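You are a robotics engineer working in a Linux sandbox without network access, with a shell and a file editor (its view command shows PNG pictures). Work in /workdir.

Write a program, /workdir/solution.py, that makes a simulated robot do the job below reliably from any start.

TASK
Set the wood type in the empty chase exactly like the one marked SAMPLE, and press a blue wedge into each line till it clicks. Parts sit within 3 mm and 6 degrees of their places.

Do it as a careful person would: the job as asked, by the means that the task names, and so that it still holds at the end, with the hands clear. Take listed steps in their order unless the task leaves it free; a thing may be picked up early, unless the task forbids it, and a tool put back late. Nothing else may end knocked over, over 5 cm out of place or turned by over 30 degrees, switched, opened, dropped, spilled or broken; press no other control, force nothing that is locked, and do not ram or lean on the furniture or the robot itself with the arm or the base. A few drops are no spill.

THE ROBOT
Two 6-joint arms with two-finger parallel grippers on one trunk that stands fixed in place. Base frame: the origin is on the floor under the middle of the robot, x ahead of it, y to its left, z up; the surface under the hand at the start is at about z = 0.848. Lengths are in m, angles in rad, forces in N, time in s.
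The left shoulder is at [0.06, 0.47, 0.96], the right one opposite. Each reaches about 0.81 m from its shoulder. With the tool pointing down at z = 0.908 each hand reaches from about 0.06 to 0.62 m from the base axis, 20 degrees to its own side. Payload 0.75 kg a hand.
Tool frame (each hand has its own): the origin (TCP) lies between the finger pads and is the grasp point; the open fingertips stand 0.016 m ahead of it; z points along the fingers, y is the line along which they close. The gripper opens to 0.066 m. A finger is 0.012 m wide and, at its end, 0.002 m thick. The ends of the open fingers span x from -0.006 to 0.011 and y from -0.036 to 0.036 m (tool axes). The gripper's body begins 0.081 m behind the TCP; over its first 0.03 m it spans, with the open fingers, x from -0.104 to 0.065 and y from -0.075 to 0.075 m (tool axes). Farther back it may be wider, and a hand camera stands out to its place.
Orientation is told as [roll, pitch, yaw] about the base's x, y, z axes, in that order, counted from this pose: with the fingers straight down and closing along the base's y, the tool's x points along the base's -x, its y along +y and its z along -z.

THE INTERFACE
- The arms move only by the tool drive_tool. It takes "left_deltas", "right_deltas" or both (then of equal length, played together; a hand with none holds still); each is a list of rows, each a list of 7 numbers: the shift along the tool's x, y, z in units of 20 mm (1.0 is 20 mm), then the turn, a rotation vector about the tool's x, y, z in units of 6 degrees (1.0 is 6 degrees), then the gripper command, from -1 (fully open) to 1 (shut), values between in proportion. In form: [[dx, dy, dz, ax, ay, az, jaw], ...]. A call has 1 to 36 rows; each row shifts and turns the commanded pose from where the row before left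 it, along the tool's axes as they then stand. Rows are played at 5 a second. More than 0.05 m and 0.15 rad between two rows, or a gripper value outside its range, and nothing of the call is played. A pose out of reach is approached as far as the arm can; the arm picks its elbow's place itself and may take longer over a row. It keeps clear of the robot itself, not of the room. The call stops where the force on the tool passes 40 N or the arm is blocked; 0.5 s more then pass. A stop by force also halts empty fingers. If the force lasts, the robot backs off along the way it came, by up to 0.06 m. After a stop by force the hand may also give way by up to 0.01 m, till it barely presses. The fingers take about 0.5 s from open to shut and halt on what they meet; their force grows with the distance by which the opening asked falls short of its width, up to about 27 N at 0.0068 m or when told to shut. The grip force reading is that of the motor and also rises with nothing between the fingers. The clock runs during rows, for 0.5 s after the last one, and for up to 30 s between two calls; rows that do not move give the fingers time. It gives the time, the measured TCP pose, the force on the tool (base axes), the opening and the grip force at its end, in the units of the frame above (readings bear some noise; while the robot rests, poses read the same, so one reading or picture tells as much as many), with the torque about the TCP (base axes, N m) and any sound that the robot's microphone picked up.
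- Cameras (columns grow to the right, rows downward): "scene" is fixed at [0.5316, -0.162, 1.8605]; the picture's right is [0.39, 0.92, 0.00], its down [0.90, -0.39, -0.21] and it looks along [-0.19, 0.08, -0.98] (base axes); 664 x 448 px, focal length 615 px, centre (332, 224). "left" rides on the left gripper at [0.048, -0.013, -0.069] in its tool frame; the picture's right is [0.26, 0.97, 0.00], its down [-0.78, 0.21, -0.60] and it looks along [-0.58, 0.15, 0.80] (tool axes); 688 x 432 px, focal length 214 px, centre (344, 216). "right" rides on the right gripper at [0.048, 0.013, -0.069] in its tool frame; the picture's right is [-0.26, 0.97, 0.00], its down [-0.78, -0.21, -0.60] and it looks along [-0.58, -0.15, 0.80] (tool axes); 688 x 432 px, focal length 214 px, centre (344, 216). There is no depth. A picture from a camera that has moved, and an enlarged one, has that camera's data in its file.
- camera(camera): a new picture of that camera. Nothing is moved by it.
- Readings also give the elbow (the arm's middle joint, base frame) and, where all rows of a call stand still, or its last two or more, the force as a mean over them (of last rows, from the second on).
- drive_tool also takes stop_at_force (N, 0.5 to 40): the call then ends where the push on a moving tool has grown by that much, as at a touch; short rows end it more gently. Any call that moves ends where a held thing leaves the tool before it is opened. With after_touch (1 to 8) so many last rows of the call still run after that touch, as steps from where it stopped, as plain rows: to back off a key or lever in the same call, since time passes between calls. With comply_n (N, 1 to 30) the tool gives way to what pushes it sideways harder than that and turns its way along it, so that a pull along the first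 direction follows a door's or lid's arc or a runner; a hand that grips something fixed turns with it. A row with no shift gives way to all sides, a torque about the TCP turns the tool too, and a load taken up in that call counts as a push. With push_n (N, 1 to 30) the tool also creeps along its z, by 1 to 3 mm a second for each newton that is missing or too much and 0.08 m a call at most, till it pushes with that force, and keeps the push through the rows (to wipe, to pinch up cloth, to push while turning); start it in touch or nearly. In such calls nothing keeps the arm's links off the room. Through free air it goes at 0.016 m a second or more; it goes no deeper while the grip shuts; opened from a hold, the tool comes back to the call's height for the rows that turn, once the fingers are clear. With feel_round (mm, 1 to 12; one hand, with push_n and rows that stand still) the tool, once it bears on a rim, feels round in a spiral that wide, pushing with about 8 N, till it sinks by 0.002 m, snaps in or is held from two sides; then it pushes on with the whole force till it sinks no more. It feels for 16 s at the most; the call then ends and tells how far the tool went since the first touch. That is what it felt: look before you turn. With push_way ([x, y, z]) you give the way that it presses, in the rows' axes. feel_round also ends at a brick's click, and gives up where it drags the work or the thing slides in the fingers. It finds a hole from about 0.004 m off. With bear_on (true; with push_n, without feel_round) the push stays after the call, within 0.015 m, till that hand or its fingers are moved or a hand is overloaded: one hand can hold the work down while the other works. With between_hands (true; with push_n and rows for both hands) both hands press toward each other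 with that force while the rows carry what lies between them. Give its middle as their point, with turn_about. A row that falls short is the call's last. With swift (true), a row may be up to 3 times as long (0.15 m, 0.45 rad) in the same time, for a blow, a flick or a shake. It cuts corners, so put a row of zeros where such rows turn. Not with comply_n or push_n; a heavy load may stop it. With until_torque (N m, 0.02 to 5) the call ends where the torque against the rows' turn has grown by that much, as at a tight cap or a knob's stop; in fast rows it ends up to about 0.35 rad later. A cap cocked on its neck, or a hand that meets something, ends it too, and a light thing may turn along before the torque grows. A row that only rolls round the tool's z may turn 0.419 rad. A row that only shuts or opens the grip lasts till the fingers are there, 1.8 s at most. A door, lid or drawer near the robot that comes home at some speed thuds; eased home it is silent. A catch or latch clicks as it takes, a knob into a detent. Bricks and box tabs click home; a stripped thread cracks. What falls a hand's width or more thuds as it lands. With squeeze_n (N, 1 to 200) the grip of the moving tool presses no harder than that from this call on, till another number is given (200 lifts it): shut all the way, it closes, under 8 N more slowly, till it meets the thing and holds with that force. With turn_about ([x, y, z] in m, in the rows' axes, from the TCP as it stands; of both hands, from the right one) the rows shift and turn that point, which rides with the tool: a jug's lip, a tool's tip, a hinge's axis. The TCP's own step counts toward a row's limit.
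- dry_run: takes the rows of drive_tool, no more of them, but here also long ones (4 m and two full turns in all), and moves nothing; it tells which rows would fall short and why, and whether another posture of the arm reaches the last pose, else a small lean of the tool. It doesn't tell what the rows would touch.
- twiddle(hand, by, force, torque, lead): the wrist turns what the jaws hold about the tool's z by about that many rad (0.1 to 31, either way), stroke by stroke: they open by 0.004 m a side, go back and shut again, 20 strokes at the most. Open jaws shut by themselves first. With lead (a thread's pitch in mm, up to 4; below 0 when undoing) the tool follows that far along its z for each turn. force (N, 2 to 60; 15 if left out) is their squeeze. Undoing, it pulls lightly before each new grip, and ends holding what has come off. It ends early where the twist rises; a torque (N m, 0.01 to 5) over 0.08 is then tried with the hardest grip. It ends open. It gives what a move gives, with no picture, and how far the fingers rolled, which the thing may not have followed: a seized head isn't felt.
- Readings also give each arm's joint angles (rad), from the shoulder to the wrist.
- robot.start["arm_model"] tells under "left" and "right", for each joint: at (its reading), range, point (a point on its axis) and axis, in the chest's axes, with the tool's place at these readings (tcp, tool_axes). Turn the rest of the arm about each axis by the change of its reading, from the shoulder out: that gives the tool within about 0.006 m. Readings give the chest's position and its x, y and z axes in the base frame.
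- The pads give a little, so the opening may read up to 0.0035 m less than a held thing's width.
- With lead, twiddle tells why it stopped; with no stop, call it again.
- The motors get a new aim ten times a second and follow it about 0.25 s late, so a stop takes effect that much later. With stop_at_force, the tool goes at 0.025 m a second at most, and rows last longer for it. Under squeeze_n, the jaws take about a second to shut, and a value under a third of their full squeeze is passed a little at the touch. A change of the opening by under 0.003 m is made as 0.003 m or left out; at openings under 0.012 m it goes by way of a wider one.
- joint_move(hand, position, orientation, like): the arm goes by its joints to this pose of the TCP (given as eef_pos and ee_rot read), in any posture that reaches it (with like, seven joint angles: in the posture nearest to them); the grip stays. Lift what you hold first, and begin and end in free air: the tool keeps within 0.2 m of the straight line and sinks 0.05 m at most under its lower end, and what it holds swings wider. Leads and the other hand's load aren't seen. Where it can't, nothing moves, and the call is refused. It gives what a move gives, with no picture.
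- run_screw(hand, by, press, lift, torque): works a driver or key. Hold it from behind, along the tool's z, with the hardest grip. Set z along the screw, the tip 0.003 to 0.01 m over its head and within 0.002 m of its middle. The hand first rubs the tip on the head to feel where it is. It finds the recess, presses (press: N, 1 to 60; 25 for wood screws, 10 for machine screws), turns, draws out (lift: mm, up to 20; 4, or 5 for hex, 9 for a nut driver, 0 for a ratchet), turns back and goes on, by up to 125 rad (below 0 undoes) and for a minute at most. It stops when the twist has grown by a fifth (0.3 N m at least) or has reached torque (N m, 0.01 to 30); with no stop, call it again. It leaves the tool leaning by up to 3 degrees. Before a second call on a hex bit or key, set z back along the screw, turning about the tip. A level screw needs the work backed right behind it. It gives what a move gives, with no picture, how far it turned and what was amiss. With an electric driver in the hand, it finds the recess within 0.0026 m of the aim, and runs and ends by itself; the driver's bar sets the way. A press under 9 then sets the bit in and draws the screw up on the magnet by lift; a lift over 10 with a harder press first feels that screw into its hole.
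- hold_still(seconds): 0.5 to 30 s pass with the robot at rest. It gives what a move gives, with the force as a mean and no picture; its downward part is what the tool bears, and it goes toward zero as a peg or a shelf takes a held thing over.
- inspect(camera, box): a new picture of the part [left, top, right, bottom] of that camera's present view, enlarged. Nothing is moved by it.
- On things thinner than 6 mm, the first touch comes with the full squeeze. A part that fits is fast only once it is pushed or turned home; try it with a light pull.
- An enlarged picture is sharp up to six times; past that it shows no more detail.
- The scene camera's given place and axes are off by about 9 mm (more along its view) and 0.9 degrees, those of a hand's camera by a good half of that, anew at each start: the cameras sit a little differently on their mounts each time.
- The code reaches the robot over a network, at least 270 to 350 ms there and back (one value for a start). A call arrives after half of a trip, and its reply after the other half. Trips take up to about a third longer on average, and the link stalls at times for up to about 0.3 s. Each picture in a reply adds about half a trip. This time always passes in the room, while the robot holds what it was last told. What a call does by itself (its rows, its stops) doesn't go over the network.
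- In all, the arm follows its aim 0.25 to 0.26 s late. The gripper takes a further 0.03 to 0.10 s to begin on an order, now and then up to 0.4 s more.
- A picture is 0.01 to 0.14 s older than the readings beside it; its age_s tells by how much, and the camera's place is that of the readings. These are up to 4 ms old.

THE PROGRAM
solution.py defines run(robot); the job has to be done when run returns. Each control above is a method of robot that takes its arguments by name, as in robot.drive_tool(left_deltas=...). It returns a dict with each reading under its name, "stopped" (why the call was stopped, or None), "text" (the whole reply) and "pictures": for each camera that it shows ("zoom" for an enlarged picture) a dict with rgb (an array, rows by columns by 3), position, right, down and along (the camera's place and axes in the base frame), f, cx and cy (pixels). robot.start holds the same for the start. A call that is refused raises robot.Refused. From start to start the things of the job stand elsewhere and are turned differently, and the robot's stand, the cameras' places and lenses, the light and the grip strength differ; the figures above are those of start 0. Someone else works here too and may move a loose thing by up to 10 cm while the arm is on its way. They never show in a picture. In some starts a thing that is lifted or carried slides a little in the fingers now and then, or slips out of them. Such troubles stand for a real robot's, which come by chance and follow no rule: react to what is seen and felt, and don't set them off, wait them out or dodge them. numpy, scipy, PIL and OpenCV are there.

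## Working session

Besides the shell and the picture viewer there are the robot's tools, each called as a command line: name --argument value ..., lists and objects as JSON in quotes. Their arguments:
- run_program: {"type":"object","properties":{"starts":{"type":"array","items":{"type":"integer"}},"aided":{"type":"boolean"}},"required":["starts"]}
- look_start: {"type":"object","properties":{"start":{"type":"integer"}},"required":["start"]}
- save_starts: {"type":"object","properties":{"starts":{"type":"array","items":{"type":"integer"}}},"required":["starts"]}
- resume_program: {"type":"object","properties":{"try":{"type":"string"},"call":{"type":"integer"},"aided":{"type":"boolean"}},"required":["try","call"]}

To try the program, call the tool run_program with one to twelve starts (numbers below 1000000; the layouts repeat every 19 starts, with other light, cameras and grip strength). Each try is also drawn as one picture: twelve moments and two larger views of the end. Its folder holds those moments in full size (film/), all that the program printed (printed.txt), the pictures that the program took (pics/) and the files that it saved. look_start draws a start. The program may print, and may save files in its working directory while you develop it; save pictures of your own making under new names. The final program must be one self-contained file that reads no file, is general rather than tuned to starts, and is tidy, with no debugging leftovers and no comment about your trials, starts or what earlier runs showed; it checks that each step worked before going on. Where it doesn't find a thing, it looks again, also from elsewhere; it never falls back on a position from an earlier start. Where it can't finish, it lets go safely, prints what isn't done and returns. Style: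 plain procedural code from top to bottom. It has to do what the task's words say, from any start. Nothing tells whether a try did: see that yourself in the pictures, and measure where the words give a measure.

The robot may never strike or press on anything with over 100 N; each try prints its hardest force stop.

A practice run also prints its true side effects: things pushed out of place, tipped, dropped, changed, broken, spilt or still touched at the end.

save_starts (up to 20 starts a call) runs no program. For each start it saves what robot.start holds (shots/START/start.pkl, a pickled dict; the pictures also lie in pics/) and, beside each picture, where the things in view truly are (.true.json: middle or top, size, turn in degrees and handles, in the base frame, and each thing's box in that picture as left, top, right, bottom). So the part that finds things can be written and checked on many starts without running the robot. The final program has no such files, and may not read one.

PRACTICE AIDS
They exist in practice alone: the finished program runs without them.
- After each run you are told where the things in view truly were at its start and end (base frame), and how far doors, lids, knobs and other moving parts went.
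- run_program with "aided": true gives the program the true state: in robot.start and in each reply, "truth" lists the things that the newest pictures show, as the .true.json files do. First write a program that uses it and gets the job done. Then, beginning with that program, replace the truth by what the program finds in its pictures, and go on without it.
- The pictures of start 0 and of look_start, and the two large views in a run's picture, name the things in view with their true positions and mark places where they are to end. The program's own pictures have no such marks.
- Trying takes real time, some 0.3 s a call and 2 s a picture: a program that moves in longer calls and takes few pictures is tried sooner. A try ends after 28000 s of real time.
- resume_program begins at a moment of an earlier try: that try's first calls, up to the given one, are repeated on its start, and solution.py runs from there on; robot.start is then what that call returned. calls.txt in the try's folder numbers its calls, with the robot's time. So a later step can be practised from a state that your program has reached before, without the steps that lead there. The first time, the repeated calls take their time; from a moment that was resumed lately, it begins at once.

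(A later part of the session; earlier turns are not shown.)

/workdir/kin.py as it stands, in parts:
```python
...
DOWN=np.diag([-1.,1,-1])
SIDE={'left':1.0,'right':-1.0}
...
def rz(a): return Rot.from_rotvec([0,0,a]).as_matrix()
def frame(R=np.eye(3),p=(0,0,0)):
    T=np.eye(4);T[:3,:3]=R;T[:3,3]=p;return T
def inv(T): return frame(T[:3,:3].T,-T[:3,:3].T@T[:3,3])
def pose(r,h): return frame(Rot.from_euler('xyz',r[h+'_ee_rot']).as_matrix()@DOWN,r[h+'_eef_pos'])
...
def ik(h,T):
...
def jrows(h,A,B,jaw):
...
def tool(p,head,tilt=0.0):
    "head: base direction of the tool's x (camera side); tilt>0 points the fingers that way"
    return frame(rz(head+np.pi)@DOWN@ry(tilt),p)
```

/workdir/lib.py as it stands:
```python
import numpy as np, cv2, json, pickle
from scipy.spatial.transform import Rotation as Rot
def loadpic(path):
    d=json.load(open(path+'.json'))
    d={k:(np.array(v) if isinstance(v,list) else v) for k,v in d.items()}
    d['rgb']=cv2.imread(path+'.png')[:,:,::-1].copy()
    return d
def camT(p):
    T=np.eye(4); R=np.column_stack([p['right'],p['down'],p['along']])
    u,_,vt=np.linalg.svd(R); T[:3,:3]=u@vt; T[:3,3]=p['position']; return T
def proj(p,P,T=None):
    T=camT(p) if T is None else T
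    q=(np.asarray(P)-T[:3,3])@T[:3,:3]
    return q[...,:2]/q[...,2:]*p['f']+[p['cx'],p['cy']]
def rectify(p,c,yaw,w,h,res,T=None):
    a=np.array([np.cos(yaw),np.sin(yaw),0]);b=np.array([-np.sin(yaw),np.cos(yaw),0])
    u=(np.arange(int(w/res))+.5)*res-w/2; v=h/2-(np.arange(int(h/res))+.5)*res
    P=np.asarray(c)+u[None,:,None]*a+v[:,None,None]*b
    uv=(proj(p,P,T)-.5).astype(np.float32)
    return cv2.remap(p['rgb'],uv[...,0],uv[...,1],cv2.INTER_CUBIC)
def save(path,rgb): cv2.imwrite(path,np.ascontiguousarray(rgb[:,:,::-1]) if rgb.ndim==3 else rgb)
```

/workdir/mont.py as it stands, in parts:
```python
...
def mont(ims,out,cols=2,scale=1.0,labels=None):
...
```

View /workdir/v/a.png

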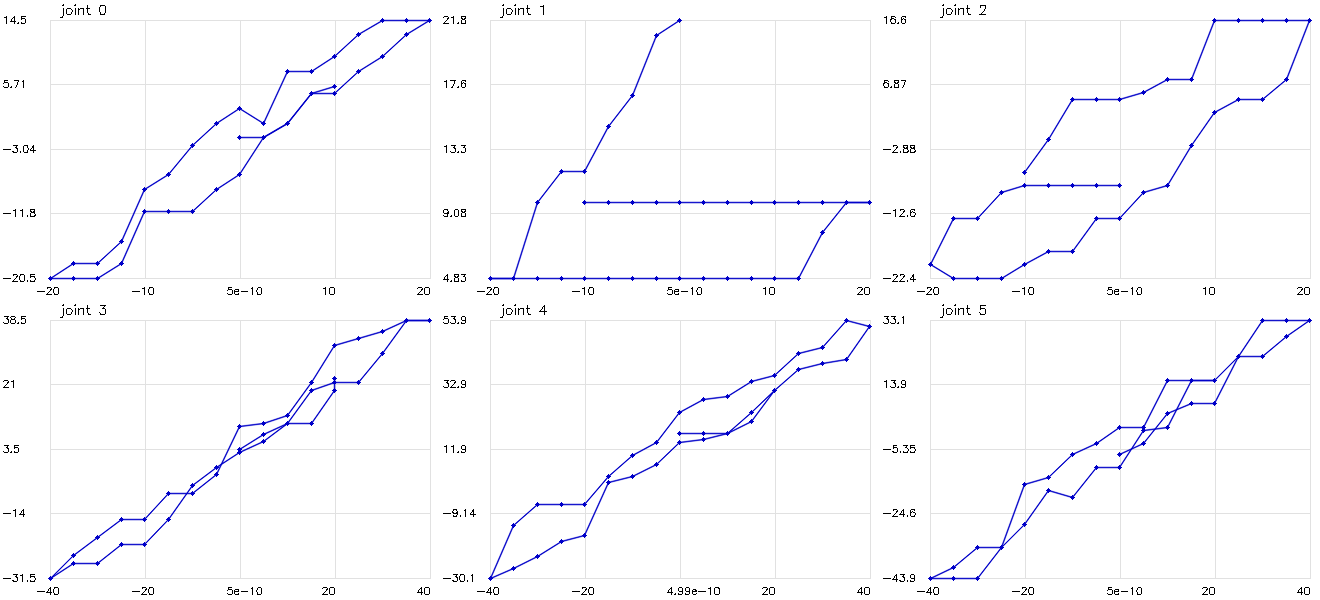

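View /workdir/v/b.png

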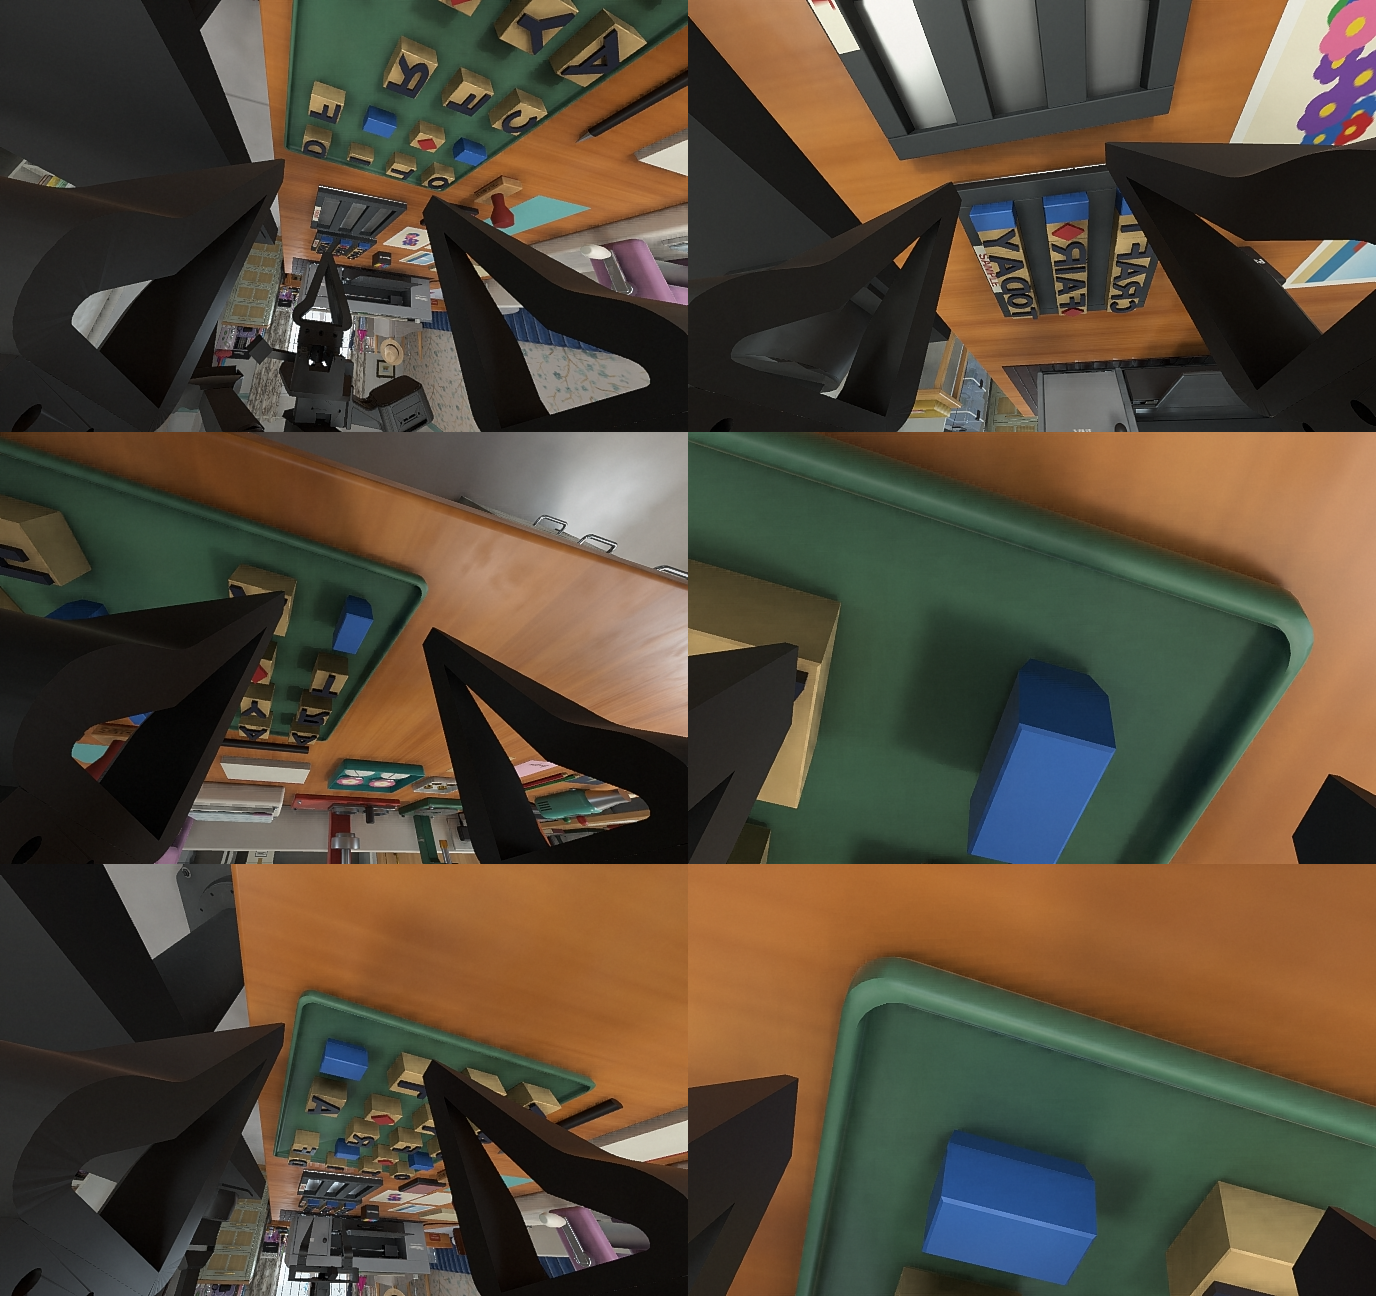

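```bash
cd /workdir; cat > solution.py <<'EOF'
import sys; sys.path.insert(0,'/workdir')
import numpy as np, pickle, time
from kin import *
from lib import proj
def run(robot):
    log=[]
    cmd={h:pose(robot.start,h) for h in SIDE}
    for h in SIDE: cmd[h][:3,:3]=DOWN
    log.append(('start','',{h:cmd[h].copy() for h in cmd},robot.start))
    def call(name,tag='',**k):
        r=getattr(robot,name)(**k)
        log.append((name,tag,{h:cmd[h].copy() for h in cmd},r))
        if r['stopped']: print(tag,r['stopped'])
        return r
    def go(h,T,jaw=-1,tag=''):
        rows=jrows(h,cmd[h],T,jaw); cmd[h]=T
        for i in range(0,len(rows),36): r=call('drive_tool',tag,**{h+'_deltas':rows[i:i+36]})
        return r
    def zoom(cam,pic,P,k,tag):
        u,v=proj(pic,P);H,W=pic['rgb'].shape[:2]
        call('inspect',tag,camera=cam,box=[max(0,int(u-W/2/k)),max(0,int(v-H/2/k)),min(W,int(u+W/2/k)),min(H,int(v+H/2/k))])
    tr=robot.start['truth']; tr=tr['things'] if isinstance(tr,dict) else tr
    ch=[t for t in tr if 'chase' in t['name']][0]; c=np.array(ch['centre']); yaw=np.radians(ch['yaw'])
    B=np.array([t['centre'] for t in tr if 'block' in t['name']]); m=(B.min(0)+B.max(0))/2
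    go('left',tool([0.25,0.5,1.05],np.radians(-90),0),-1)
    go('right',tool([0.12,-0.72,1.05],np.radians(0),0),-1)
    sc=call('camera','scene',camera='scene')['pictures']['scene']
    zoom('scene',sc,c,3.3,'zchase')
    for dx in(-.06,.06):
        for dy in(-.07,.07): zoom('scene',sc,m+[dx,dy,0],4.5,'ztray')
    zoom('scene',sc,m,2.2,'ztrayall')
    zoom('scene',sc,c+[0,-0.21,0],3,'zsample')
    rng=np.random.default_rng(0)
    h='right'
    go(h,tool(c+[0,0,0.16],yaw+np.pi,0.4),0,'hi');call('camera','chase',camera=h)
    for jaw in [-1,-0.33,0.1,1]:
        call('drive_tool','jaw',right_deltas=[[0,0,0,0,0,0,jaw]]*2)
        call('camera','jaw',camera=h)
        call('inspect','jawz',camera=h,box=[230,90,460,234])
    for k in range(14):
        go(h,tool(c+[rng.uniform(-.05,.05),rng.uniform(-.06,.06),rng.uniform(.06,.10)],yaw+np.pi+rng.uniform(-.2,.2),rng.uniform(0.1,0.5)),0,'rand')
        call('camera','chase',camera=h)
    A=tool(c+[0,0,0.09],yaw+np.pi,0.35);Bp=tool(c+[0,0,0.055],yaw+np.pi,0.35)
    for k in range(6):
        go(h,A,0,'repA');call('camera','chase',camera=h);go(h,Bp,0,'repB');call('camera','chase',camera=h)
    for k in range(8):
        call('drive_tool','zero',right_deltas=[[0,0,0,0,0,0,0]])
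    go(h,tool([0.33,-0.12,1.05],np.radians(180),0),0)
    h='left'
    go(h,tool(m+[0,0,0.17],np.radians(-90),0.4),-1,'hi');call('camera','tray',camera=h)
    for jaw in [-1,-0.33,0.1,1]:
        call('drive_tool','jaw',left_deltas=[[0,0,0,0,0,0,jaw]]*2)
        call('camera','jaw',camera=h)
        call('inspect','jawz',camera=h,box=[230,110,460,254])
    for k in range(10):
        go(h,tool(m+[rng.uniform(-.08,.08),rng.uniform(-.06,.1),rng.uniform(.07,.10)],np.radians(-90)+rng.uniform(-.2,.2),rng.uniform(0.3,0.55)),-0.3,'rand')
        call('camera','tray',camera=h)
    go('left',tool([0.33,0.16,1.05],np.radians(90),np.radians(-45)),-1)
    p=call('camera','side',camera='left')['pictures']['left']
    zoom('left',p,np.array([0.34,-0.12,1.12]),2.2,'side')
    go('right',tool([0.33,-0.12,1.05],np.radians(90),0),-0.33)
    zoom('left',p,np.array([0.34,-0.12,1.12]),2.2,'side')
    pickle.dump(log,open('log.pkl','wb'))
EOF
```

```text
(no output)
```

run_program --starts '[0,4,10]' --aided true

```text
start 0: the program ran to its end; ended at 121 s after 124 calls; force stops 0; side effects: none; picture: runs/005_start0/film.png
truly, at the start (base frame, m): empty type chase middle [0.404, -0.206, 0.856], turned -94.0 degrees; letter c block middle [0.507, 0.087, 0.864], turned -99.0 degrees; letter r block middle [0.396, 0.104, 0.864], turned -99.0 degrees; letter a block middle [0.524, 0.193, 0.864], turned -99.0 degrees; letter f block middle [0.452, 0.095, 0.864], turned -99.0 degrees; letter t block middle [0.413, 0.21, 0.864], turned -99.0 degrees; diamond ornament block middle [0.444, 0.042, 0.864], turned -99.0 degrees; letter f block middle [0.333, 0.059, 0.864], turned -99.0 degrees; letter a block middle [0.515, 0.14, 0.864], turned -99.0 degrees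; letter i block middle [0.38, -0.003, 0.864], turned -99.0 degrees; letter r block middle [0.468, 0.202, 0.864], turned -99.0 degrees; diamond ornament block middle [0.405, 0.157, 0.864], turned -99.0 degrees; letter t block middle [0.435, -0.012, 0.864], turned -99.0 degrees; letter o block middle [0.491, -0.02, 0.864], turned -99.0 degrees; letter d block middle [0.325, 0.005, 0.864], turned -99.0 degrees; letter a block middle [0.349, 0.165, 0.864], turned -99.0 degrees
truly, at the end (base frame, m): empty type chase middle [0.404, -0.206, 0.856], turned -94.0 degrees; letter c block middle [0.507, 0.087, 0.864], turned -99.0 degrees; letter r block middle [0.396, 0.104, 0.864], turned -99.0 degrees; letter a block middle [0.524, 0.193, 0.864], turned -99.0 degrees; letter f block middle [0.452, 0.095, 0.864], turned -99.0 degrees; letter t block middle [0.413, 0.21, 0.864], turned -99.0 degrees; diamond ornament block middle [0.444, 0.042, 0.864], turned -99.0 degrees; letter f block middle [0.333, 0.059, 0.864], turned -99.0 degrees; letter a block middle [0.515, 0.14, 0.864], turned -99.0 degrees; letter i block middle [0.38, -0.003, 0.864], turned -99.0 degrees; letter r block middle [0.468, 0.202, 0.864], turned -99.0 degrees; diamond ornament block middle [0.405, 0.157, 0.864], turned -99.0 degrees; letter t block middle [0.435, -0.012, 0.864], turned -99.0 degrees; letter o block middle [0.491, -0.02, 0.864], turned -99.0 degrees; letter d block middle [0.325, 0.005, 0.864], turned -99.0 degrees; letter a block middle [0.349, 0.165, 0.864], turned -99.0 degrees

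start 4: the program ran to its end; ended at 132 s after 124 calls; force stops 0; side effects: none; picture: runs/005_start4/film.png
truly, at the start (base frame, m): empty type chase middle [0.391, -0.113, 0.86], turned -90.0 degrees; letter c block middle [0.494, 0.151, 0.867], turned -92.0 degrees; letter r block middle [0.382, 0.155, 0.867], turned -92.0 degrees; letter a block middle [0.497, 0.259, 0.867], turned -92.0 degrees; letter f block middle [0.438, 0.153, 0.867], turned -92.0 degrees; letter t block middle [0.385, 0.263, 0.867], turned -92.0 degrees; diamond ornament block middle [0.436, 0.099, 0.867], turned -92.0 degrees; letter f block middle [0.324, 0.103, 0.867], turned -92.0 degrees; letter a block middle [0.496, 0.205, 0.867], turned -92.0 degrees; letter i block middle [0.378, 0.047, 0.867], turned -92.0 degrees; letter r block middle [0.441, 0.261, 0.867], turned -92.0 degrees; diamond ornament block middle [0.384, 0.209, 0.867], turned -92.0 degrees; letter t block middle [0.434, 0.045, 0.867], turned -92.0 degrees; letter o block middle [0.49, 0.043, 0.867], turned -92.0 degrees; letter d block middle [0.322, 0.049, 0.867], turned -92.0 degrees; letter a block middle [0.328, 0.211, 0.867], turned -92.0 degrees
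truly, at the end (base frame, m): empty type chase middle [0.391, -0.113, 0.86], turned -90.0 degrees; letter c block middle [0.494, 0.151, 0.867], turned -92.0 degrees; letter r block middle [0.382, 0.155, 0.867], turned -92.0 degrees; letter a block middle [0.497, 0.259, 0.867], turned -92.0 degrees; letter f block middle [0.438, 0.153, 0.867], turned -92.0 degrees; letter t block middle [0.385, 0.263, 0.867], turned -92.0 degrees; diamond ornament block middle [0.436, 0.099, 0.867], turned -92.0 degrees; letter f block middle [0.324, 0.103, 0.867], turned -92.0 degrees; letter a block middle [0.496, 0.205, 0.867], turned -92.0 degrees; letter i block middle [0.378, 0.047, 0.867], turned -92.0 degrees; letter r block middle [0.441, 0.261, 0.867], turned -92.0 degrees; diamond ornament block middle [0.384, 0.209, 0.867], turned -92.0 degrees; letter t block middle [0.434, 0.045, 0.867], turned -92.0 degrees; letter o block middle [0.49, 0.043, 0.867], turned -92.0 degrees; letter d block middle [0.322, 0.049, 0.867], turned -92.0 degrees; letter a block middle [0.328, 0.211, 0.867], turned -92.0 degrees

start 10: the program ran to its end; ended at 124 s after 124 calls; force stops 0; side effects: none; picture: runs/005_start10/film.png
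truly, at the start (base frame, m): empty type chase middle [0.384, -0.182, 0.857], turned -90.0 degrees; letter c block middle [0.48, 0.117, 0.864], turned -89.0 degrees; letter r block middle [0.368, 0.115, 0.864], turned -89.0 degrees; letter a block middle [0.477, 0.225, 0.864], turned -89.0 degrees; letter f block middle [0.424, 0.116, 0.864], turned -89.0 degrees; letter t block middle [0.365, 0.222, 0.864], turned -89.0 degrees; diamond ornament block middle [0.425, 0.062, 0.864], turned -89.0 degrees; letter f block middle [0.313, 0.059, 0.864], turned -89.0 degrees; letter a block middle [0.478, 0.171, 0.864], turned -89.0 degrees; letter i block middle [0.37, 0.007, 0.864], turned -89.0 degrees; letter r block middle [0.421, 0.224, 0.864], turned -89.0 degrees; diamond ornament block middle [0.366, 0.168, 0.864], turned -89.0 degrees; letter t block middle [0.426, 0.008, 0.864], turned -89.0 degrees; letter o block middle [0.482, 0.009, 0.864], turned -89.0 degrees; letter d block middle [0.314, 0.005, 0.864], turned -89.0 degrees; letter a block middle [0.31, 0.167, 0.864], turned -89.0 degrees
truly, at the end (base frame, m): empty type chase middle [0.384, -0.182, 0.857], turned -90.0 degrees; letter c block middle [0.48, 0.117, 0.864], turned -89.0 degrees; letter r block middle [0.368, 0.115, 0.864], turned -89.0 degrees; letter a block middle [0.477, 0.225, 0.864], turned -89.0 degrees; letter f block middle [0.424, 0.116, 0.864], turned -89.0 degrees; letter t block middle [0.365, 0.222, 0.864], turned -89.0 degrees; diamond ornament block middle [0.425, 0.062, 0.864], turned -89.0 degrees; letter f block middle [0.313, 0.059, 0.864], turned -89.0 degrees; letter a block middle [0.478, 0.171, 0.864], turned -89.0 degrees; letter i block middle [0.37,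 0.007, 0.864], turned -89.0 degrees; letter r block middle [0.421, 0.224, 0.864], turned -89.0 degrees; diamond ornament block middle [0.366, 0.168, 0.864], turned -89.0 degrees; letter t block middle [0.426, 0.008, 0.864], turned -89.0 degrees; letter o block middle [0.482, 0.009, 0.864], turned -89.0 degrees; letter d block middle [0.314, 0.005, 0.864], turned -89.0 degrees; letter a block middle [0.31, 0.167, 0.864], turned -89.0 degrees
```

```bash
ls -la --time-style=full-iso /workdir/runs/*/log.pkl
```

```text
-rw-r--r-- 1 agent agent 14349994 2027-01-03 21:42:43.463815092 +0000 /workdir/runs/003_start0/log.pkl
-rw-r--r-- 1 agent agent 42939192 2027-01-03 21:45:36.651822396 +0000 /workdir/runs/004_start0/log.pkl
-rw-r--r-- 1 agent agent 61121587 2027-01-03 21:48:42.911830253 +0000 /workdir/runs/005_start0/log.pkl
-rw-r--r-- 1 agent agent 61121744 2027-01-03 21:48:44.883830336 +0000 /workdir/runs/005_start10/log.pkl
-rw-r--r-- 1 agent agent 61121673 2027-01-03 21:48:48.875830504 +0000 /workdir/runs/005_start4/log.pkl
```

```bash
cd /workdir; df -h . | tail -1; python3 -c "
from kin import *; from lib import *; from mont import mont
np.set_printoptions(precision=1,suppress=True,linewidth=150)
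log=pickle.load(open('runs/005_start0/log.pkl','rb'))
g=lambda im:(255*(im/255.)**0.5).astype(np.uint8)
P=lambda r:list(r['pictures'].values())[0]['rgb'][:,:,::-1]
j=[g(P(r)) for n,t,c,r in log if t=='jawz']
ims=[g(P(r)) for n,t,c,r in log if t in('side',)][1:]+[j[0],j[2],j[3],j[5]]
mont(ims,'v/b.png',2)
for n,t,c,r in log:
    if n=='drive_tool' and t in('repA','repB','zero'):
        T=pose(r,'right');print(t,(T[:3,3]-c['right'][:3,3])*1e3,(np.delete(r['right_joint angles'],2)-ik('right',c['right']))*1e3,r['right_contact_force'])
    if n=='drive_tool' and t=='jaw': print(r['right_width'],r['left_width'],r['right_gripper_force'],r['left_gripper_force'])
"
```

```text
/dev/vda        252G  1.8G   80G   3% /
0.0661 0.0661 0.0 0.1
0.0439 0.0661 0.1 0.1
0.0301 0.0661 0.0 0.1
0.0 0.0661 21.3 0.0
repA [ 1.2 -1.8 -8.8] [ -3.2  27.3 -12.7  -7.5  16.3   6.7] [12.1, 5.1, -0.4]
repB [ 0.  -0.9  5.3] [-3.2 -9.6 -4.3  0.9 14.2 -2.2] [0.5, 0.1, 4.4]
repA [ -3.6  -2.2 -13.2] [ -3.2  24.3  11.3   8.5   4.3 -12.3] [-0.7, 0.0, -6.3]
repB [ 0.  -0.4  6. ] [-3.2 -7.6 -7.3  0.9 19.2 -4.2] [1.4, 0.9, 4.7]
repA [ -3.3  -2.3 -12.5] [-3.2 22.3 10.3  6.5  4.3 -9.3] [0.3, -0.1, -6.4]
repB [-0.2 -0.9  7.3] [ -3.2 -11.6  -7.3   0.9  21.2  -1.2] [2.3, 1.3, 4.7]
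repA [ -3.8  -2.3 -11. ] [-3.2 19.3  8.3  5.5  9.3 -5.3] [-0.2, -0.5, -6.4]
repB [-1.9  0.   9. ] [  0.8 -18.6  -6.3  -1.1  21.2   7.8] [2.0, -0.6, 4.1]
repA [ -3.7  -0.4 -12.2] [ 0.8 26.3  5.3  5.5  6.3 -4.3] [0.2, -0.7, -6.5]
repB [-0.4  1.2  8.5] [  1.8 -11.6 -13.3  -1.1  24.2   4.8] [1.2, 1.4, 4.4]
repA [ -4.3  -0.5 -11.5] [ 0.8 22.3  8.3  6.5  7.3 -7.3] [-1.3, 1.1, -6.7]
repB [-2.4  0.   6.9] [  1.8 -14.6  -2.3   0.9  17.2  -1.2] [2.0, 1.4, 4.1]
zero [-2.7  0.2  5.9] [  0.8 -14.6   0.7   1.9  14.2  -1.2] [1.8, 1.6, 5.5]
zero [-2.7  0.2  5.9] [  0.8 -14.6   0.7   1.9  14.2  -1.2] [1.0, 0.8, 5.3]
zero [-2.7  0.2  5.9] [  0.8 -14.6   0.7   1.9  14.2  -1.2] [1.3, 0.6, 5.1]
zero [-2.7  0.2  5.9] [  0.8 -14.6   0.7   1.9  14.2  -1.2] [1.1, 0.5, 5.2]
zero [-2.7  0.1  5.9] [  0.8 -14.6   0.7   1.9  14.2  -1.2] [0.9, 1.5, 6.1]
zero [-2.7  0.1  5.9] [  0.8 -14.6   0.7   1.9  14.2  -1.2] [1.7, 1.2, 4.5]
zero [-2.7  0.1  5.9] [  0.8 -14.6   0.7   1.9  14.2  -1.2] [2.1, 1.3, 5.5]
zero [-2.7  0.1  5.9] [  0.8 -14.6   0.7   1.9  14.2  -1.2] [0.9, 1.4, 5.9]
0.0329 0.0661 0.0 0.2
0.0329 0.0439 0.1 0.0
0.0329 0.0301 0.1 0.1
0.0329 0.0 0.2 21.1
```

View /workdir/v/b.png

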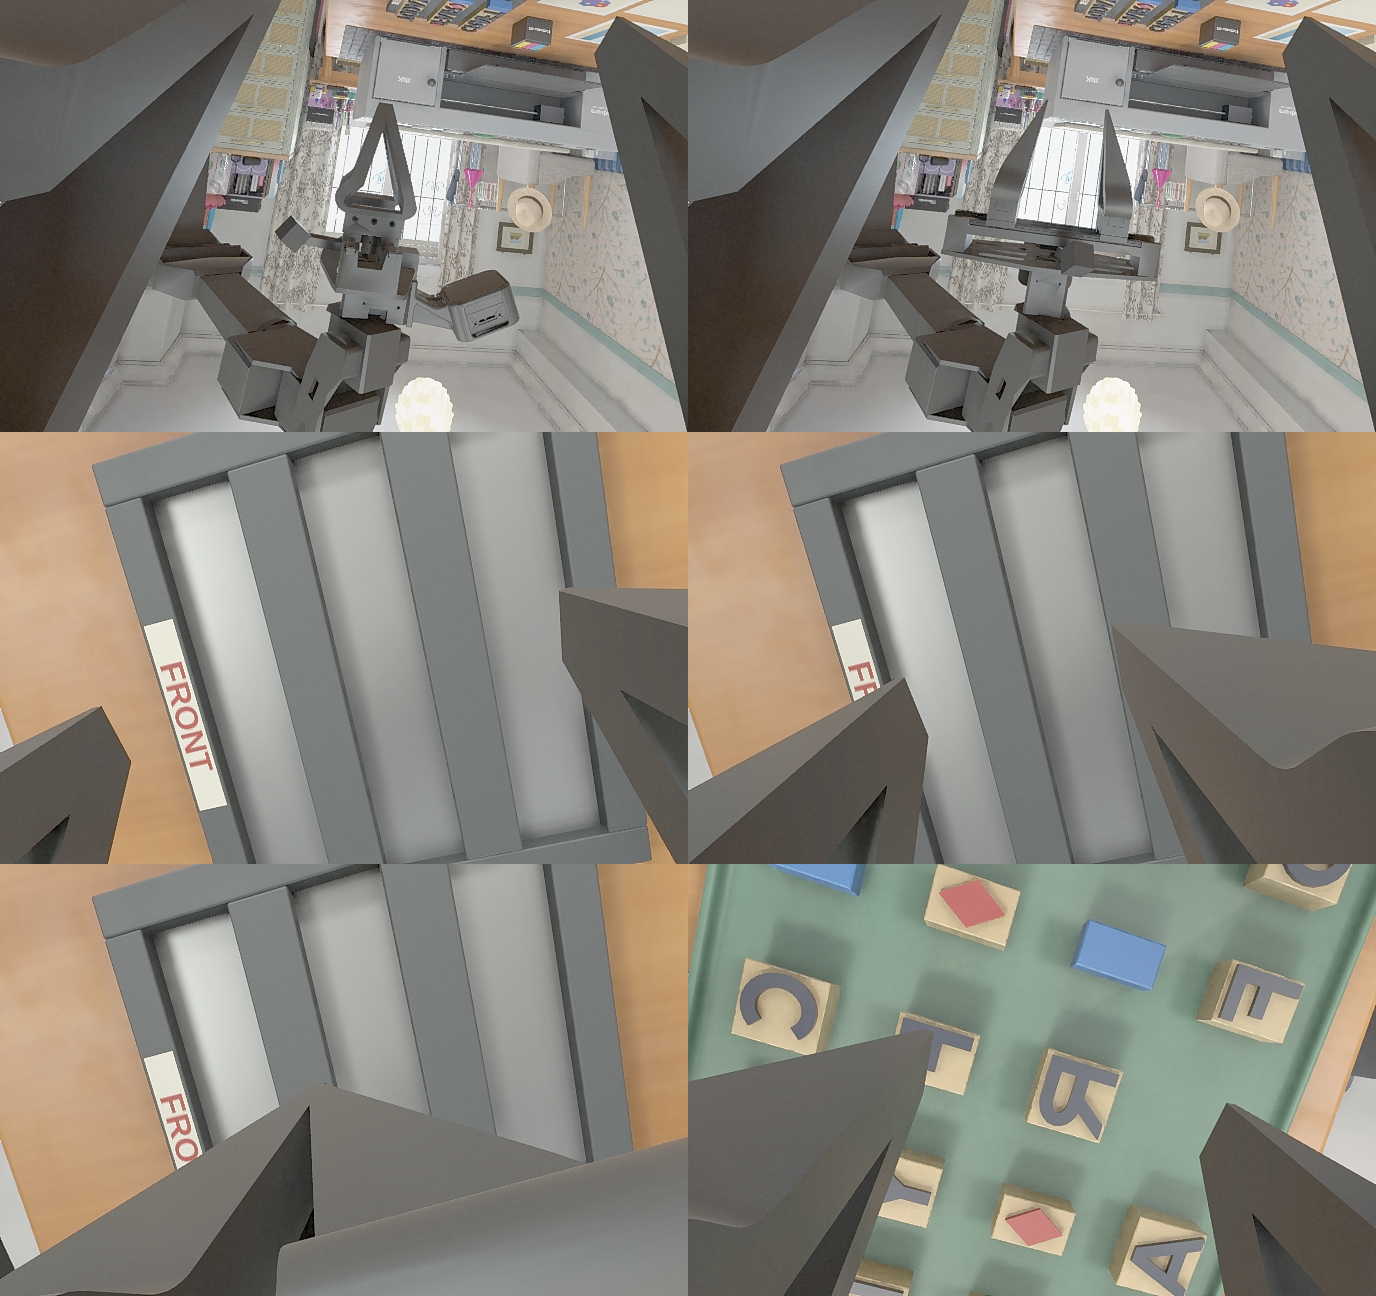

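```bash
cd /workdir; cat > fit0.py <<'EOF'
from kin import *; from lib import *
from scipy.optimize import least_squares
def chase_edges(g,step=0.004):
    L,W,l,c,pitch,H,dep,lx,ly,lyc=g
    segs=[]
    def rect(x0,x1,y0,y1,z,kind,sgn):
        segs.extend([((x0,y0,z),(x1,y0,z),(0,-sgn,0),kind),((x1,y0,z),(x1,y1,z),(sgn,0,0),kind),((x1,y1,z),(x0,y1,z),(0,sgn,0),kind),((x0,y1,z),(x0,y0,z),(-sgn,0,0),kind)])
    rect(-L/2,L/2,-W/2,W/2,0,0,1);rect(-L/2,L/2,-W/2,W/2,-H,1,1)
    for k in(-1,0,1):
        rect(-l/2,l/2,k*pitch-c/2,k*pitch+c/2,0,2,-1);rect(-l/2,l/2,k*pitch-c/2,k*pitch+c/2,-dep,3,-1)
    rect(-lx/2,lx/2,lyc-ly/2,lyc+ly/2,0.0003,4,1)
    P=[];D=[];N=[];K=[]
    for i,(a,b,n,k) in enumerate(segs):
        a,b=np.array(a),np.array(b);m=[36,32,36,32][i%4] if k<2 else ([30,8,30,8][i%4] if k<4 else [14,4,14,4][i%4])
        t=(np.arange(m)+1)/(m+1)
        P+=list(a+t[:,None]*(b-a));D+=[(b-a)/np.linalg.norm(b-a)]*m;N+=[n]*m;K+=[k]*m
    return np.array(P),np.array(D),np.array(N,float),np.array(K)
G0=np.array([.180,.163,.152,.031,.052,.016,.012,.071,.012,-.0745])
def twist(x): return frame(Rot.from_rotvec(x[3:6]).as_matrix(),x[:3])
def pr(p,T,P):
    q=P@T[:3,:3].T+T[:3,3]; return q[...,:2]/q[...,2:]*p['f']+[p['cx']-.5,p['cy']-.5]
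def feat(p):
    return cv2.GaussianBlur(np.log(p['rgb'].astype(np.float32)+20),(0,0),0.7)
def samp(F,uv): return cv2.remap(F,uv[...,0].astype(np.float32),uv[...,1].astype(np.float32),cv2.INTER_LINEAR,borderMode=cv2.BORDER_REPLICATE)
def match(p,F,mask,T,g,rng_):
    P,D,N,K=chase_edges(g);eye=inv(T)[:3,3]
    facing=np.sum((eye-P)*N,1)/np.linalg.norm(eye-P,axis=1)
    vis=np.where((K==1)|(K==3),facing>0.25,(facing<0)|(facing>0.25)|(K==4))
    uv=pr(p,T,P);t=pr(p,T,P+D*1e-4)-uv;t/=np.linalg.norm(t,axis=1)[:,None];n=np.c_[-t[:,1],t[:,0]]
    H,W=F.shape[:2]
    vis&=(uv[:,0]>3)&(uv[:,0]<W-4)&(uv[:,1]>3)&(uv[:,1]<H-4)&(samp(mask,uv[:,None])[:,0]<.5)
    s=np.arange(-rng_-1,rng_+1.01,0.5)
    prof=sum(samp(F,uv[:,None]+s[None,:,None]*n[:,None]+k*t[:,None]) for k in(-2,-1,0,1,2))/5
    gr=np.linalg.norm(prof[:,2:]-prof[:,:-2],axis=2);s=s[1:-1]
    pk=(gr[:,1:-1]>=gr[:,2:])&(gr[:,1:-1]>=gr[:,:-2])
    sc=np.minimum(gr[:,1:-1],0.15)*pk*np.exp(-.5*(s[1:-1]/rng_*1.3)**2)
    i=sc.argmax(1)+1;r=np.arange(len(i))
    a,b,c=gr[r,i-1],gr[r,i],gr[r,i+1]
    off=s[i]+0.25*(a-c)/np.minimum(a-2*b+c,-1e-6)
    ok=vis&(sc.max(1)>0.03)
    return ok,uv+off[:,None]*n,n,vis
def fit(p,T,g=G0,mask=None,ranges=(8,6,4,3,2,2)):
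    F=feat(p)
    if mask is None: mask=np.zeros(F.shape[:2],np.float32)
    P=chase_edges(g)[0]
    for rg in ranges:
        ok,m,n,vis=match(p,F,mask,T,g,rg)
        x=np.zeros(6)
        f=lambda x:np.sum((pr(p,T@twist(x),P[ok])-m[ok])*n[ok],1)
        r0=f(x);J=np.array([(f(e*1e-5)-r0)/1e-5 for e in np.eye(6)]).T
        for it in range(8):
            r=r0+J@x;w=1/(1+(r/(rg/5))**2)
            x=-np.linalg.solve(J.T@(J*w[:,None])+1e-3*np.eye(6),J.T@(w*r0))
        T=T@twist(x)
    r=r0+J@x
    return T,np.sum(abs(r)<0.6)/max(1,vis.sum()),np.median(abs(r)),(ok,m,n)
def draw(p,T,P,gain=0.6):
    im=(255*(p['rgb'][:,:,::-1]/255.)**gain).astype(np.uint8).copy()
    for u,v in pr(p,T,P):
        if abs(u)<3000 and abs(v)<3000: cv2.circle(im,(int(u*16),int(v*16)),14,(0,0,255),-1,cv2.LINE_AA,4)
    return im
def search(p,T,mask,n=40,seed=0):
    rng=np.random.default_rng(seed);best=None
    for k in range(n):
        T1=twist(np.r_[rng.normal(0,.005,3),rng.normal(0,.04,3)]*(k>0))@T
        try: r=fit(p,T1,mask=mask,ranges=(14,10,6,4,2))
        except Exception: continue
        if best is None or r[1]>best[1]: best=r
        if best[1]>0.72: break
    return fit(p,best[0],mask=mask,ranges=(3,2,2))
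EOF
cat > a1.py <<'EOF'
from fit0 import *; from mont import mont
np.set_printoptions(precision=1,suppress=True,linewidth=170)
out={}
for st in (0,4,10):
    log=pickle.load(open(f'runs/005_start{st}/log.pkl','rb'))
    tr=log[0][3]['truth'];tr=tr['things'] if isinstance(tr,dict) else tr
    ch=tr[0];C=frame(rz(np.radians(ch['yaw'])),np.array(ch['centre'])+[0,0,.008])
    pics=[r['pictures']['right'] for n,t,c,r in log if t=='chase']
    mask=cv2.dilate((np.median([p['rgb'].max(2) for p in pics],0)<45).astype(np.float32),np.ones((9,9)))
    E=np.eye(4);ims=[];res=[]
    for n,t,c,r in log:
        if n=='drive_tool': last=r;lt=t
        if t!='chase': continue
        p=r['pictures']['right'];Tc=camT(p)
        T,q,med,m=search(p,inv(Tc@E)@C,mask)
        true=C@inv(T);E=inv(Tc)@true
        X=inv(pose(last,'right'))@Tc
        Tt=true@inv(X);Tr=pose(last,'right')
        print(st,lt,'%.2f %.2f'%(q,med),'dp',(Tt[:3,3]-Tr[:3,3])*1e3,'dr',np.degrees(Rot.from_matrix(Tt[:3,:3]@Tr[:3,:3].T).as_rotvec()),'dq',(ik('right',Tt)-ik('right',Tr))*1e3)
        ims.append(draw(p,T,chase_edges(G0)[0]));res.append((p,T,mask,last,c['right'],lt))
    out[st]=(C,res)
    if st==0: mont(ims[:4],'v/a.png',2)
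pickle.dump(out,open('a1.pkl','wb'))
EOF
time python3 a1.py
```

```text
0 hi 0.76 0.22 dp [-2.2 -5.  -3.6] dr [-1.  -0.8  0. ] dq [  2.3 -14.9  27.1 -22.  -17.4   0.1]
0 rand 0.64 0.35 dp [-3.1 -4.1 -4. ] dr [-0.8 -0.5  0.4] dq [  0.6  -8.1  22.8 -13.3 -15.7  -7.4]
0 rand 0.67 0.34 dp [-2.6 -5.4 -3.5] dr [-0.5 -0.9  0.2] dq [ -3.  -15.7  33.4  -8.  -24.4 -15. ]
0 rand 0.62 0.30 dp [-2.6 -4.6 -3.8] dr [-1.  -0.3  0.2] dq [ -0.8  -7.1  19.2 -17.  -10.6  -1.6]
0 rand 0.74 0.29 dp [-2.3 -3.  -2.7] dr [-1.3 -1.   0.2] dq [ 11.   -7.9  17.5 -32.3 -11.6  17.3]
0 rand 0.66 0.33 dp [ -3.1 -23.1  -3.9] dr [-0.6 -1.1  0.4] dq [-48.5 -40.6  61.6  -8.8 -17.3 -60.9]
0 rand 0.73 0.26 dp [-1.6 -3.3 -3.5] dr [-1.3 -0.9  0.3] dq [  8.   -7.2  17.5 -29.2 -13.    9. ]
0 rand 0.60 0.46 dp [-1.4 -5.4 -3.5] dr [-1.1 -0.6  0.3] dq [ -0.4  -8.1  20.6 -21.4 -14.4  -0.9]
0 rand 0.70 0.30 dp [-0.8 -4.6 -2.4] dr [-1.4 -1.   0.2] dq [  5.6  -8.9  17.  -31.4 -12.2  10. ]
0 rand 0.64 0.40 dp [-1.3 -4.6 -2.2] dr [-1.2 -0.7  0.3] dq [  3.   -8.6  16.7 -26.  -10.    4.7]
0 rand 0.61 0.30 dp [-2.8 -4.7 -4.1] dr [-0.9 -0.4  0.2] dq [ -1.1  -8.5  23.1 -13.9 -14.4  -5.5]
0 rand 0.69 0.38 dp [-3.4 -7.3 -2.6] dr [ 0.1 -1.4 -0.2] dq [ -7.7 -30.6  53.6  -4.6 -44.8 -12.4]
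0 rand 0.60 0.41 dp [-1.4 -4.1 -1.2] dr [-1.3 -1.   0.3] dq [  8.5 -10.3  16.9 -31.5  -8.2  13.1]
0 rand 0.62 0.33 dp [-2.2 -5.6 -2.8] dr [-0.9 -1.6  0.4] dq [  3.8 -19.6  35.6 -27.8 -34.    3.4]
0 rand 0.65 0.30 dp [-1.4 -5.  -1.5] dr [-1.1 -1.   0.3] dq [  3.  -14.   23.5 -26.5 -16.4   4.4]
0 repA 0.60 0.39 dp [-2.1 -4.5 -3.2] dr [-1.2 -0.8  0.3] dq [  5.  -10.1  21.3 -27.4 -15.4   7. ]
0 repB 0.55 0.43 dp [-2.3 -4.3 -3.1] dr [-1.1 -0.8  0.4] dq [  4.1  -9.4  21.  -24.4 -15.9   4.1]
0 repA 0.59 0.39 dp [-2.1 -4.6 -3.3] dr [-1.2 -0.8  0.3] dq [  4.6 -10.   21.2 -26.8 -15.9   5.9]
0 repB 0.56 0.39 dp [-2.1 -4.5 -3.3] dr [-1.1 -0.8  0.4] dq [  3.   -9.3  21.6 -23.1 -16.6   2.2]
0 repA 0.59 0.41 dp [-2.2 -4.5 -3.3] dr [-1.3 -0.8  0.3] dq [  5.3  -9.9  20.8 -28.1 -15.2   7.1]
0 repB 0.56 0.41 dp [-2.  -4.2 -3.1] dr [-1.1 -0.8  0.4] dq [  3.9  -8.8  20.  -24.3 -15.8   2.9]
0 repA 0.61 0.39 dp [-2.3 -4.7 -3.2] dr [-1.3 -0.9  0.3] dq [  5.2 -10.8  22.  -28.3 -15.7   7.2]
0 repB 0.56 0.39 dp [-2.3 -4.3 -3.1] dr [-1.1 -0.8  0.4] dq [  3.8  -9.3  20.6 -23.7 -15.3   3.4]
0 repA 0.60 0.41 dp [-2.2 -4.5 -3.2] dr [-1.3 -0.9  0.3] dq [  5.3 -10.5  21.8 -27.9 -16.4   7.4]
0 repB 0.56 0.39 dp [-2.2 -4.5 -3.2] dr [-1.1 -0.8  0.4] dq [  3.7  -9.5  21.4 -24.4 -16.4   3.3]
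0 repA 0.62 0.35 dp [-2.2 -4.5 -3.3] dr [-1.3 -0.9  0.3] dq [  5.4 -10.3  21.6 -28.2 -16.2   7.4]
0 repB 0.57 0.37 dp [-2.2 -4.3 -3.2] dr [-1.1 -0.8  0.4] dq [  4.   -8.9  20.4 -24.4 -15.6   3.1]
4 hi 0.79 0.18 dp [-10.7   6.3  17.1] dr [ 1.7  0.7 -1.7] dq [ 17.8 -30.7  -5.3  16.9   9.8  54. ]
4 rand 0.56 0.38 dp [-8.6  6.5 15.7] dr [ 1.8  0.7 -2.3] dq [ 17.3 -37.5   7.5  14.7   3.7  58.7]
4 rand 0.64 0.32 dp [-9.5  3.9 17.4] dr [ 1.9  0.5 -2.2] dq [ 11.6 -47.9  26.4  21.2  -9.9  45.9]
4 rand 0.60 0.26 dp [-7.9  7.1 15.5] dr [ 1.8  0.6 -2.2] dq [ 15.  -34.6   4.4  19.2   6.1  52.7]
4 rand 0.64 0.29 dp [-9.9  8.5 15.9] dr [ 1.9  1.3 -2.2] dq [ 16.2 -22.4 -13.6  27.2  16.9  52.9]
4 rand 0.63 0.29 dp [-10.7   6.9  15.6] dr [ 1.6  0.3 -2.4] dq [ 24.1 -41.5   7.5  12.6   2.8  65.8]
4 rand 0.74 0.24 dp [-10.2   6.   16.1] dr [ 1.6  1.1 -2.1] dq [ 14.8 -30.    0.7  21.1   7.9  53.6]
4 rand 0.54 0.44 dp [-9.8  6.5 15.2] dr [ 1.4  0.7 -2.1] dq [ 15.5 -35.5   9.5  20.4   7.8  49.6]
4 rand 0.59 0.34 dp [-10.    6.9  15.5] dr [ 1.6  1.2 -2.1] dq [ 13.1 -27.6  -5.1  30.4  19.2  47. ]
4 rand 0.54 0.32 dp [-10.6   8.7  14.9] dr [ 1.6  0.3 -2.2] dq [ 22.7 -34.1   5.6  15.5   2.6  58.8]
4 rand 0.59 0.38 dp [-8.6  5.9 16. ] dr [ 2.1  0.5 -2.3] dq [ 12.7 -42.   17.9  24.6  -5.2  46.8]
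4 rand 0.64 0.28 dp [-9.2  8.9 14.3] dr [ 1.9  0.6 -2. ] dq [ 17.3 -27.2  -2.1  23.6   8.1  50.3]
4 rand 0.55 0.46 dp [-9.4 11.1 13.9] dr [ 1.6  1.2 -2. ] dq [ 18.2 -11.4 -27.8  31.   27.8  48.7]
4 rand 0.56 0.30 dp [-11.6   7.9  13.6] dr [ 1.6 -0.2 -2.3] dq [ 25.2 -42.2  19.8  13.9  -9.   60.2]
4 rand 0.62 0.33 dp [-10.2   9.4  13.4] dr [ 1.8  0.7 -1.9] dq [ 17.8 -23.7  -5.9  27.8  13.6  46.9]
4 repA 0.55 0.32 dp [-10.7   7.2  15.8] dr [ 1.6  0.4 -2.3] dq [ 21.2 -38.9  11.   13.7  -1.   59.5]
4 repB 0.52 0.31 dp [-10.5   6.5  15.4] dr [ 1.6  0.4 -2.3] dq [ 20.7 -41.2  15.8  12.6  -3.5  59.6]
4 repA 0.55 0.33 dp [-10.5   7.2  15.8] dr [ 1.6  0.3 -2.2] dq [ 21.2 -39.   10.7  13.1  -0.8  59. ]
4 repB 0.53 0.30 dp [-10.3   6.9  15.5] dr [ 1.6  0.5 -2.3] dq [ 20.9 -39.3  12.   12.2  -0.4  60.1]
4 repA 0.57 0.33 dp [-10.5   7.   15.7] dr [ 1.5  0.4 -2.3] dq [ 20.7 -38.9  11.1  13.9  -0.2  59. ]
4 repB 0.52 0.33 dp [-10.5   7.   15.6] dr [ 1.6  0.4 -2.3] dq [ 21.6 -40.   13.2  11.5  -1.7  61.1]
4 repA 0.56 0.30 dp [-10.1   7.1  15.9] dr [ 1.6  0.5 -2.2] dq [ 19.8 -37.6   8.7  14.7   1.6  58. ]
4 repB 0.53 0.28 dp [-10.5   6.7  15.6] dr [ 1.6  0.3 -2.3] dq [ 21.2 -41.5  15.9  11.8  -4.4  59.8]
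4 repA 0.58 0.32 dp [-10.1   6.8  15.9] dr [ 1.5  0.5 -2.2] dq [ 19.2 -37.9   9.4  15.1   1.6  57.5]
4 repB 0.53 0.30 dp [-10.5   6.8  15.5] dr [ 1.5  0.4 -2.3] dq [ 21.3 -40.5  14.2  11.9  -2.2  60.5]
4 repA 0.55 0.34 dp [-10.3   7.2  15.9] dr [ 1.6  0.4 -2.3] dq [ 20.7 -38.7  10.2  13.6  -0.3  59.4]
4 repB 0.54 0.32 dp [-10.5   7.   15.7] dr [ 1.6  0.4 -2.3] dq [ 21.3 -39.7  12.5  12.4  -1.   60.4]
10 hi 0.71 0.27 dp [-1.8  2.1 -5.9] dr [-1.7 -0.7  0.6] dq [ 21.3   6.9   3.4 -34.2  -8.7  13.9]
10 rand 0.59 0.35 dp [-3.1  1.6 -6.7] dr [-1.4 -0.5  1. ] dq [ 17.6   7.6   8.1 -27.3 -15.2   8.1]
10 rand 0.60 0.28 dp [-3.4  1.1 -6.8] dr [-1.4 -0.8  0.8] dq [ 16.6   1.5  14.4 -27.  -19.8   5. ]
10 rand 0.64 0.27 dp [-3.4  0.6 -6.6] dr [-1.4 -0.5  0.8] dq [ 16.5   1.8  15.1 -26.9 -17.9   7.1]
10 rand 0.61 0.39 dp [-1.4  1.9 -5.9] dr [-1.5 -0.6  0.7] dq [ 17.4  13.7  -2.8 -31.4  -3.6  16.2]
10 rand 0.61 0.25 dp [-3.8 -0.1 -6.5] dr [-1.5 -1.   0.8] dq [ 22.1  -0.3  18.2 -32.7 -24.   16.9]
10 rand 0.66 0.23 dp [-2.3  0.6 -6.4] dr [-1.3 -0.8  0.6] dq [ 15.4   4.6  10.1 -28.1 -14.6   9.1]
10 rand 0.49 0.54 dp [-2.8  0.1 -6.7] dr [-1.5 -0.5  0.8] dq [ 15.3   5.8  10.1 -28.9 -12.1   9.8]
10 rand 0.59 0.35 dp [-2.5 -0.1 -6.2] dr [-1.5 -0.9  0.8] dq [ 17.9   3.1  13.4 -32.7 -16.3  13.3]
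10 rand 0.53 0.47 dp [-2.3 -0.  -6.2] dr [-1.5 -0.5  0.9] dq [ 14.9   6.3   9.1 -28.2 -10.1   8.1]
10 rand 0.60 0.32 dp [-3.3  0.5 -6.6] dr [-1.3 -0.6  0.8] dq [ 14.8   1.7  15.7 -24.2 -19.6   4.1]
10 rand 0.63 0.30 dp [-2.5 -0.4 -5.8] dr [-1.2 -0.6  0.7] dq [ 13.4   0.6  16.6 -25.8 -16.8   6.9]
10 rand 0.53 0.42 dp [-1.8  0.1 -5.5] dr [-1.5 -0.8  0.8] dq [ 17.3   6.8   8.5 -31.4  -9.1  14. ]
10 rand 0.52 0.32 dp [-3.2 -0.5 -6.3] dr [-1.4 -1.1  0.8] dq [ 18.9  -1.   21.3 -34.  -25.6  15. ]
10 rand 0.62 0.29 dp [-2.  -0.6 -5.4] dr [-1.5 -0.6  0.8] dq [ 14.1   3.2  12.  -28.4  -9.8   7.7]
10 repA 0.56 0.29 dp [-3.2  0.4 -6.4] dr [-1.4 -0.9  0.8] dq [ 18.1   1.3  15.5 -30.7 -20.   11. ]
10 repB 0.54 0.34 dp [-3.3  0.5 -6.3] dr [-1.3 -0.9  0.9] dq [ 17.9   2.6  13.9 -30.4 -20.1  10.5]
10 repA 0.56 0.32 dp [-3.2  0.4 -6.4] dr [-1.4 -0.9  0.8] dq [ 18.3   2.2  14.5 -31.  -19.3  11.9]
10 repB 0.55 0.35 dp [-3.3  0.8 -6.2] dr [-1.4 -0.8  0.9] dq [ 18.5   3.5  12.3 -30.9 -18.5  11.9]
10 repA 0.56 0.31 dp [-3.4  0.4 -6.3] dr [-1.4 -0.9  0.8] dq [ 18.9   1.2  15.5 -31.7 -20.4  12.9]
10 repB 0.55 0.36 dp [-3.2  0.7 -6.5] dr [-1.3 -0.9  0.9] dq [ 18.    3.1  13.9 -30.  -20.6  10.5]
10 repA 0.58 0.29 dp [-3.2  0.4 -6.5] dr [-1.4 -0.9  0.8] dq [ 18.2   2.1  14.6 -30.7 -19.6  11.6]
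10 repB 0.56 0.35 dp [-3.3  0.6 -6.5] dr [-1.3 -0.9  0.9] dq [ 17.9   2.9  14.2 -30.2 -20.4  10.6]
10 repA 0.57 0.30 dp [-3.3  0.4 -6.4] dr [-1.4 -0.9  0.8] dq [ 18.5   1.6  15.1 -31.4 -19.9  12.2]
10 repB 0.56 0.37 dp [-3.2  0.8 -6.4] dr [-1.4 -0.9  0.9] dq [ 18.4   3.7  13.  -30.4 -19.8  11.3]
10 repA 0.56 0.34 dp [-3.   0.2 -6.4] dr [-1.4 -0.9  0.8] dq [ 17.4   2.4  14.1 -30.3 -18.9  10.3]
10 repB 0.55 0.36 dp [-3.5  0.6 -6.2] dr [-1.3 -0.9  0.9] dq [ 18.3   2.4  14.  -30.4 -19.5  11.2]
real	1m39.095s
user	1m38.206s
sys	0m0.258s
```

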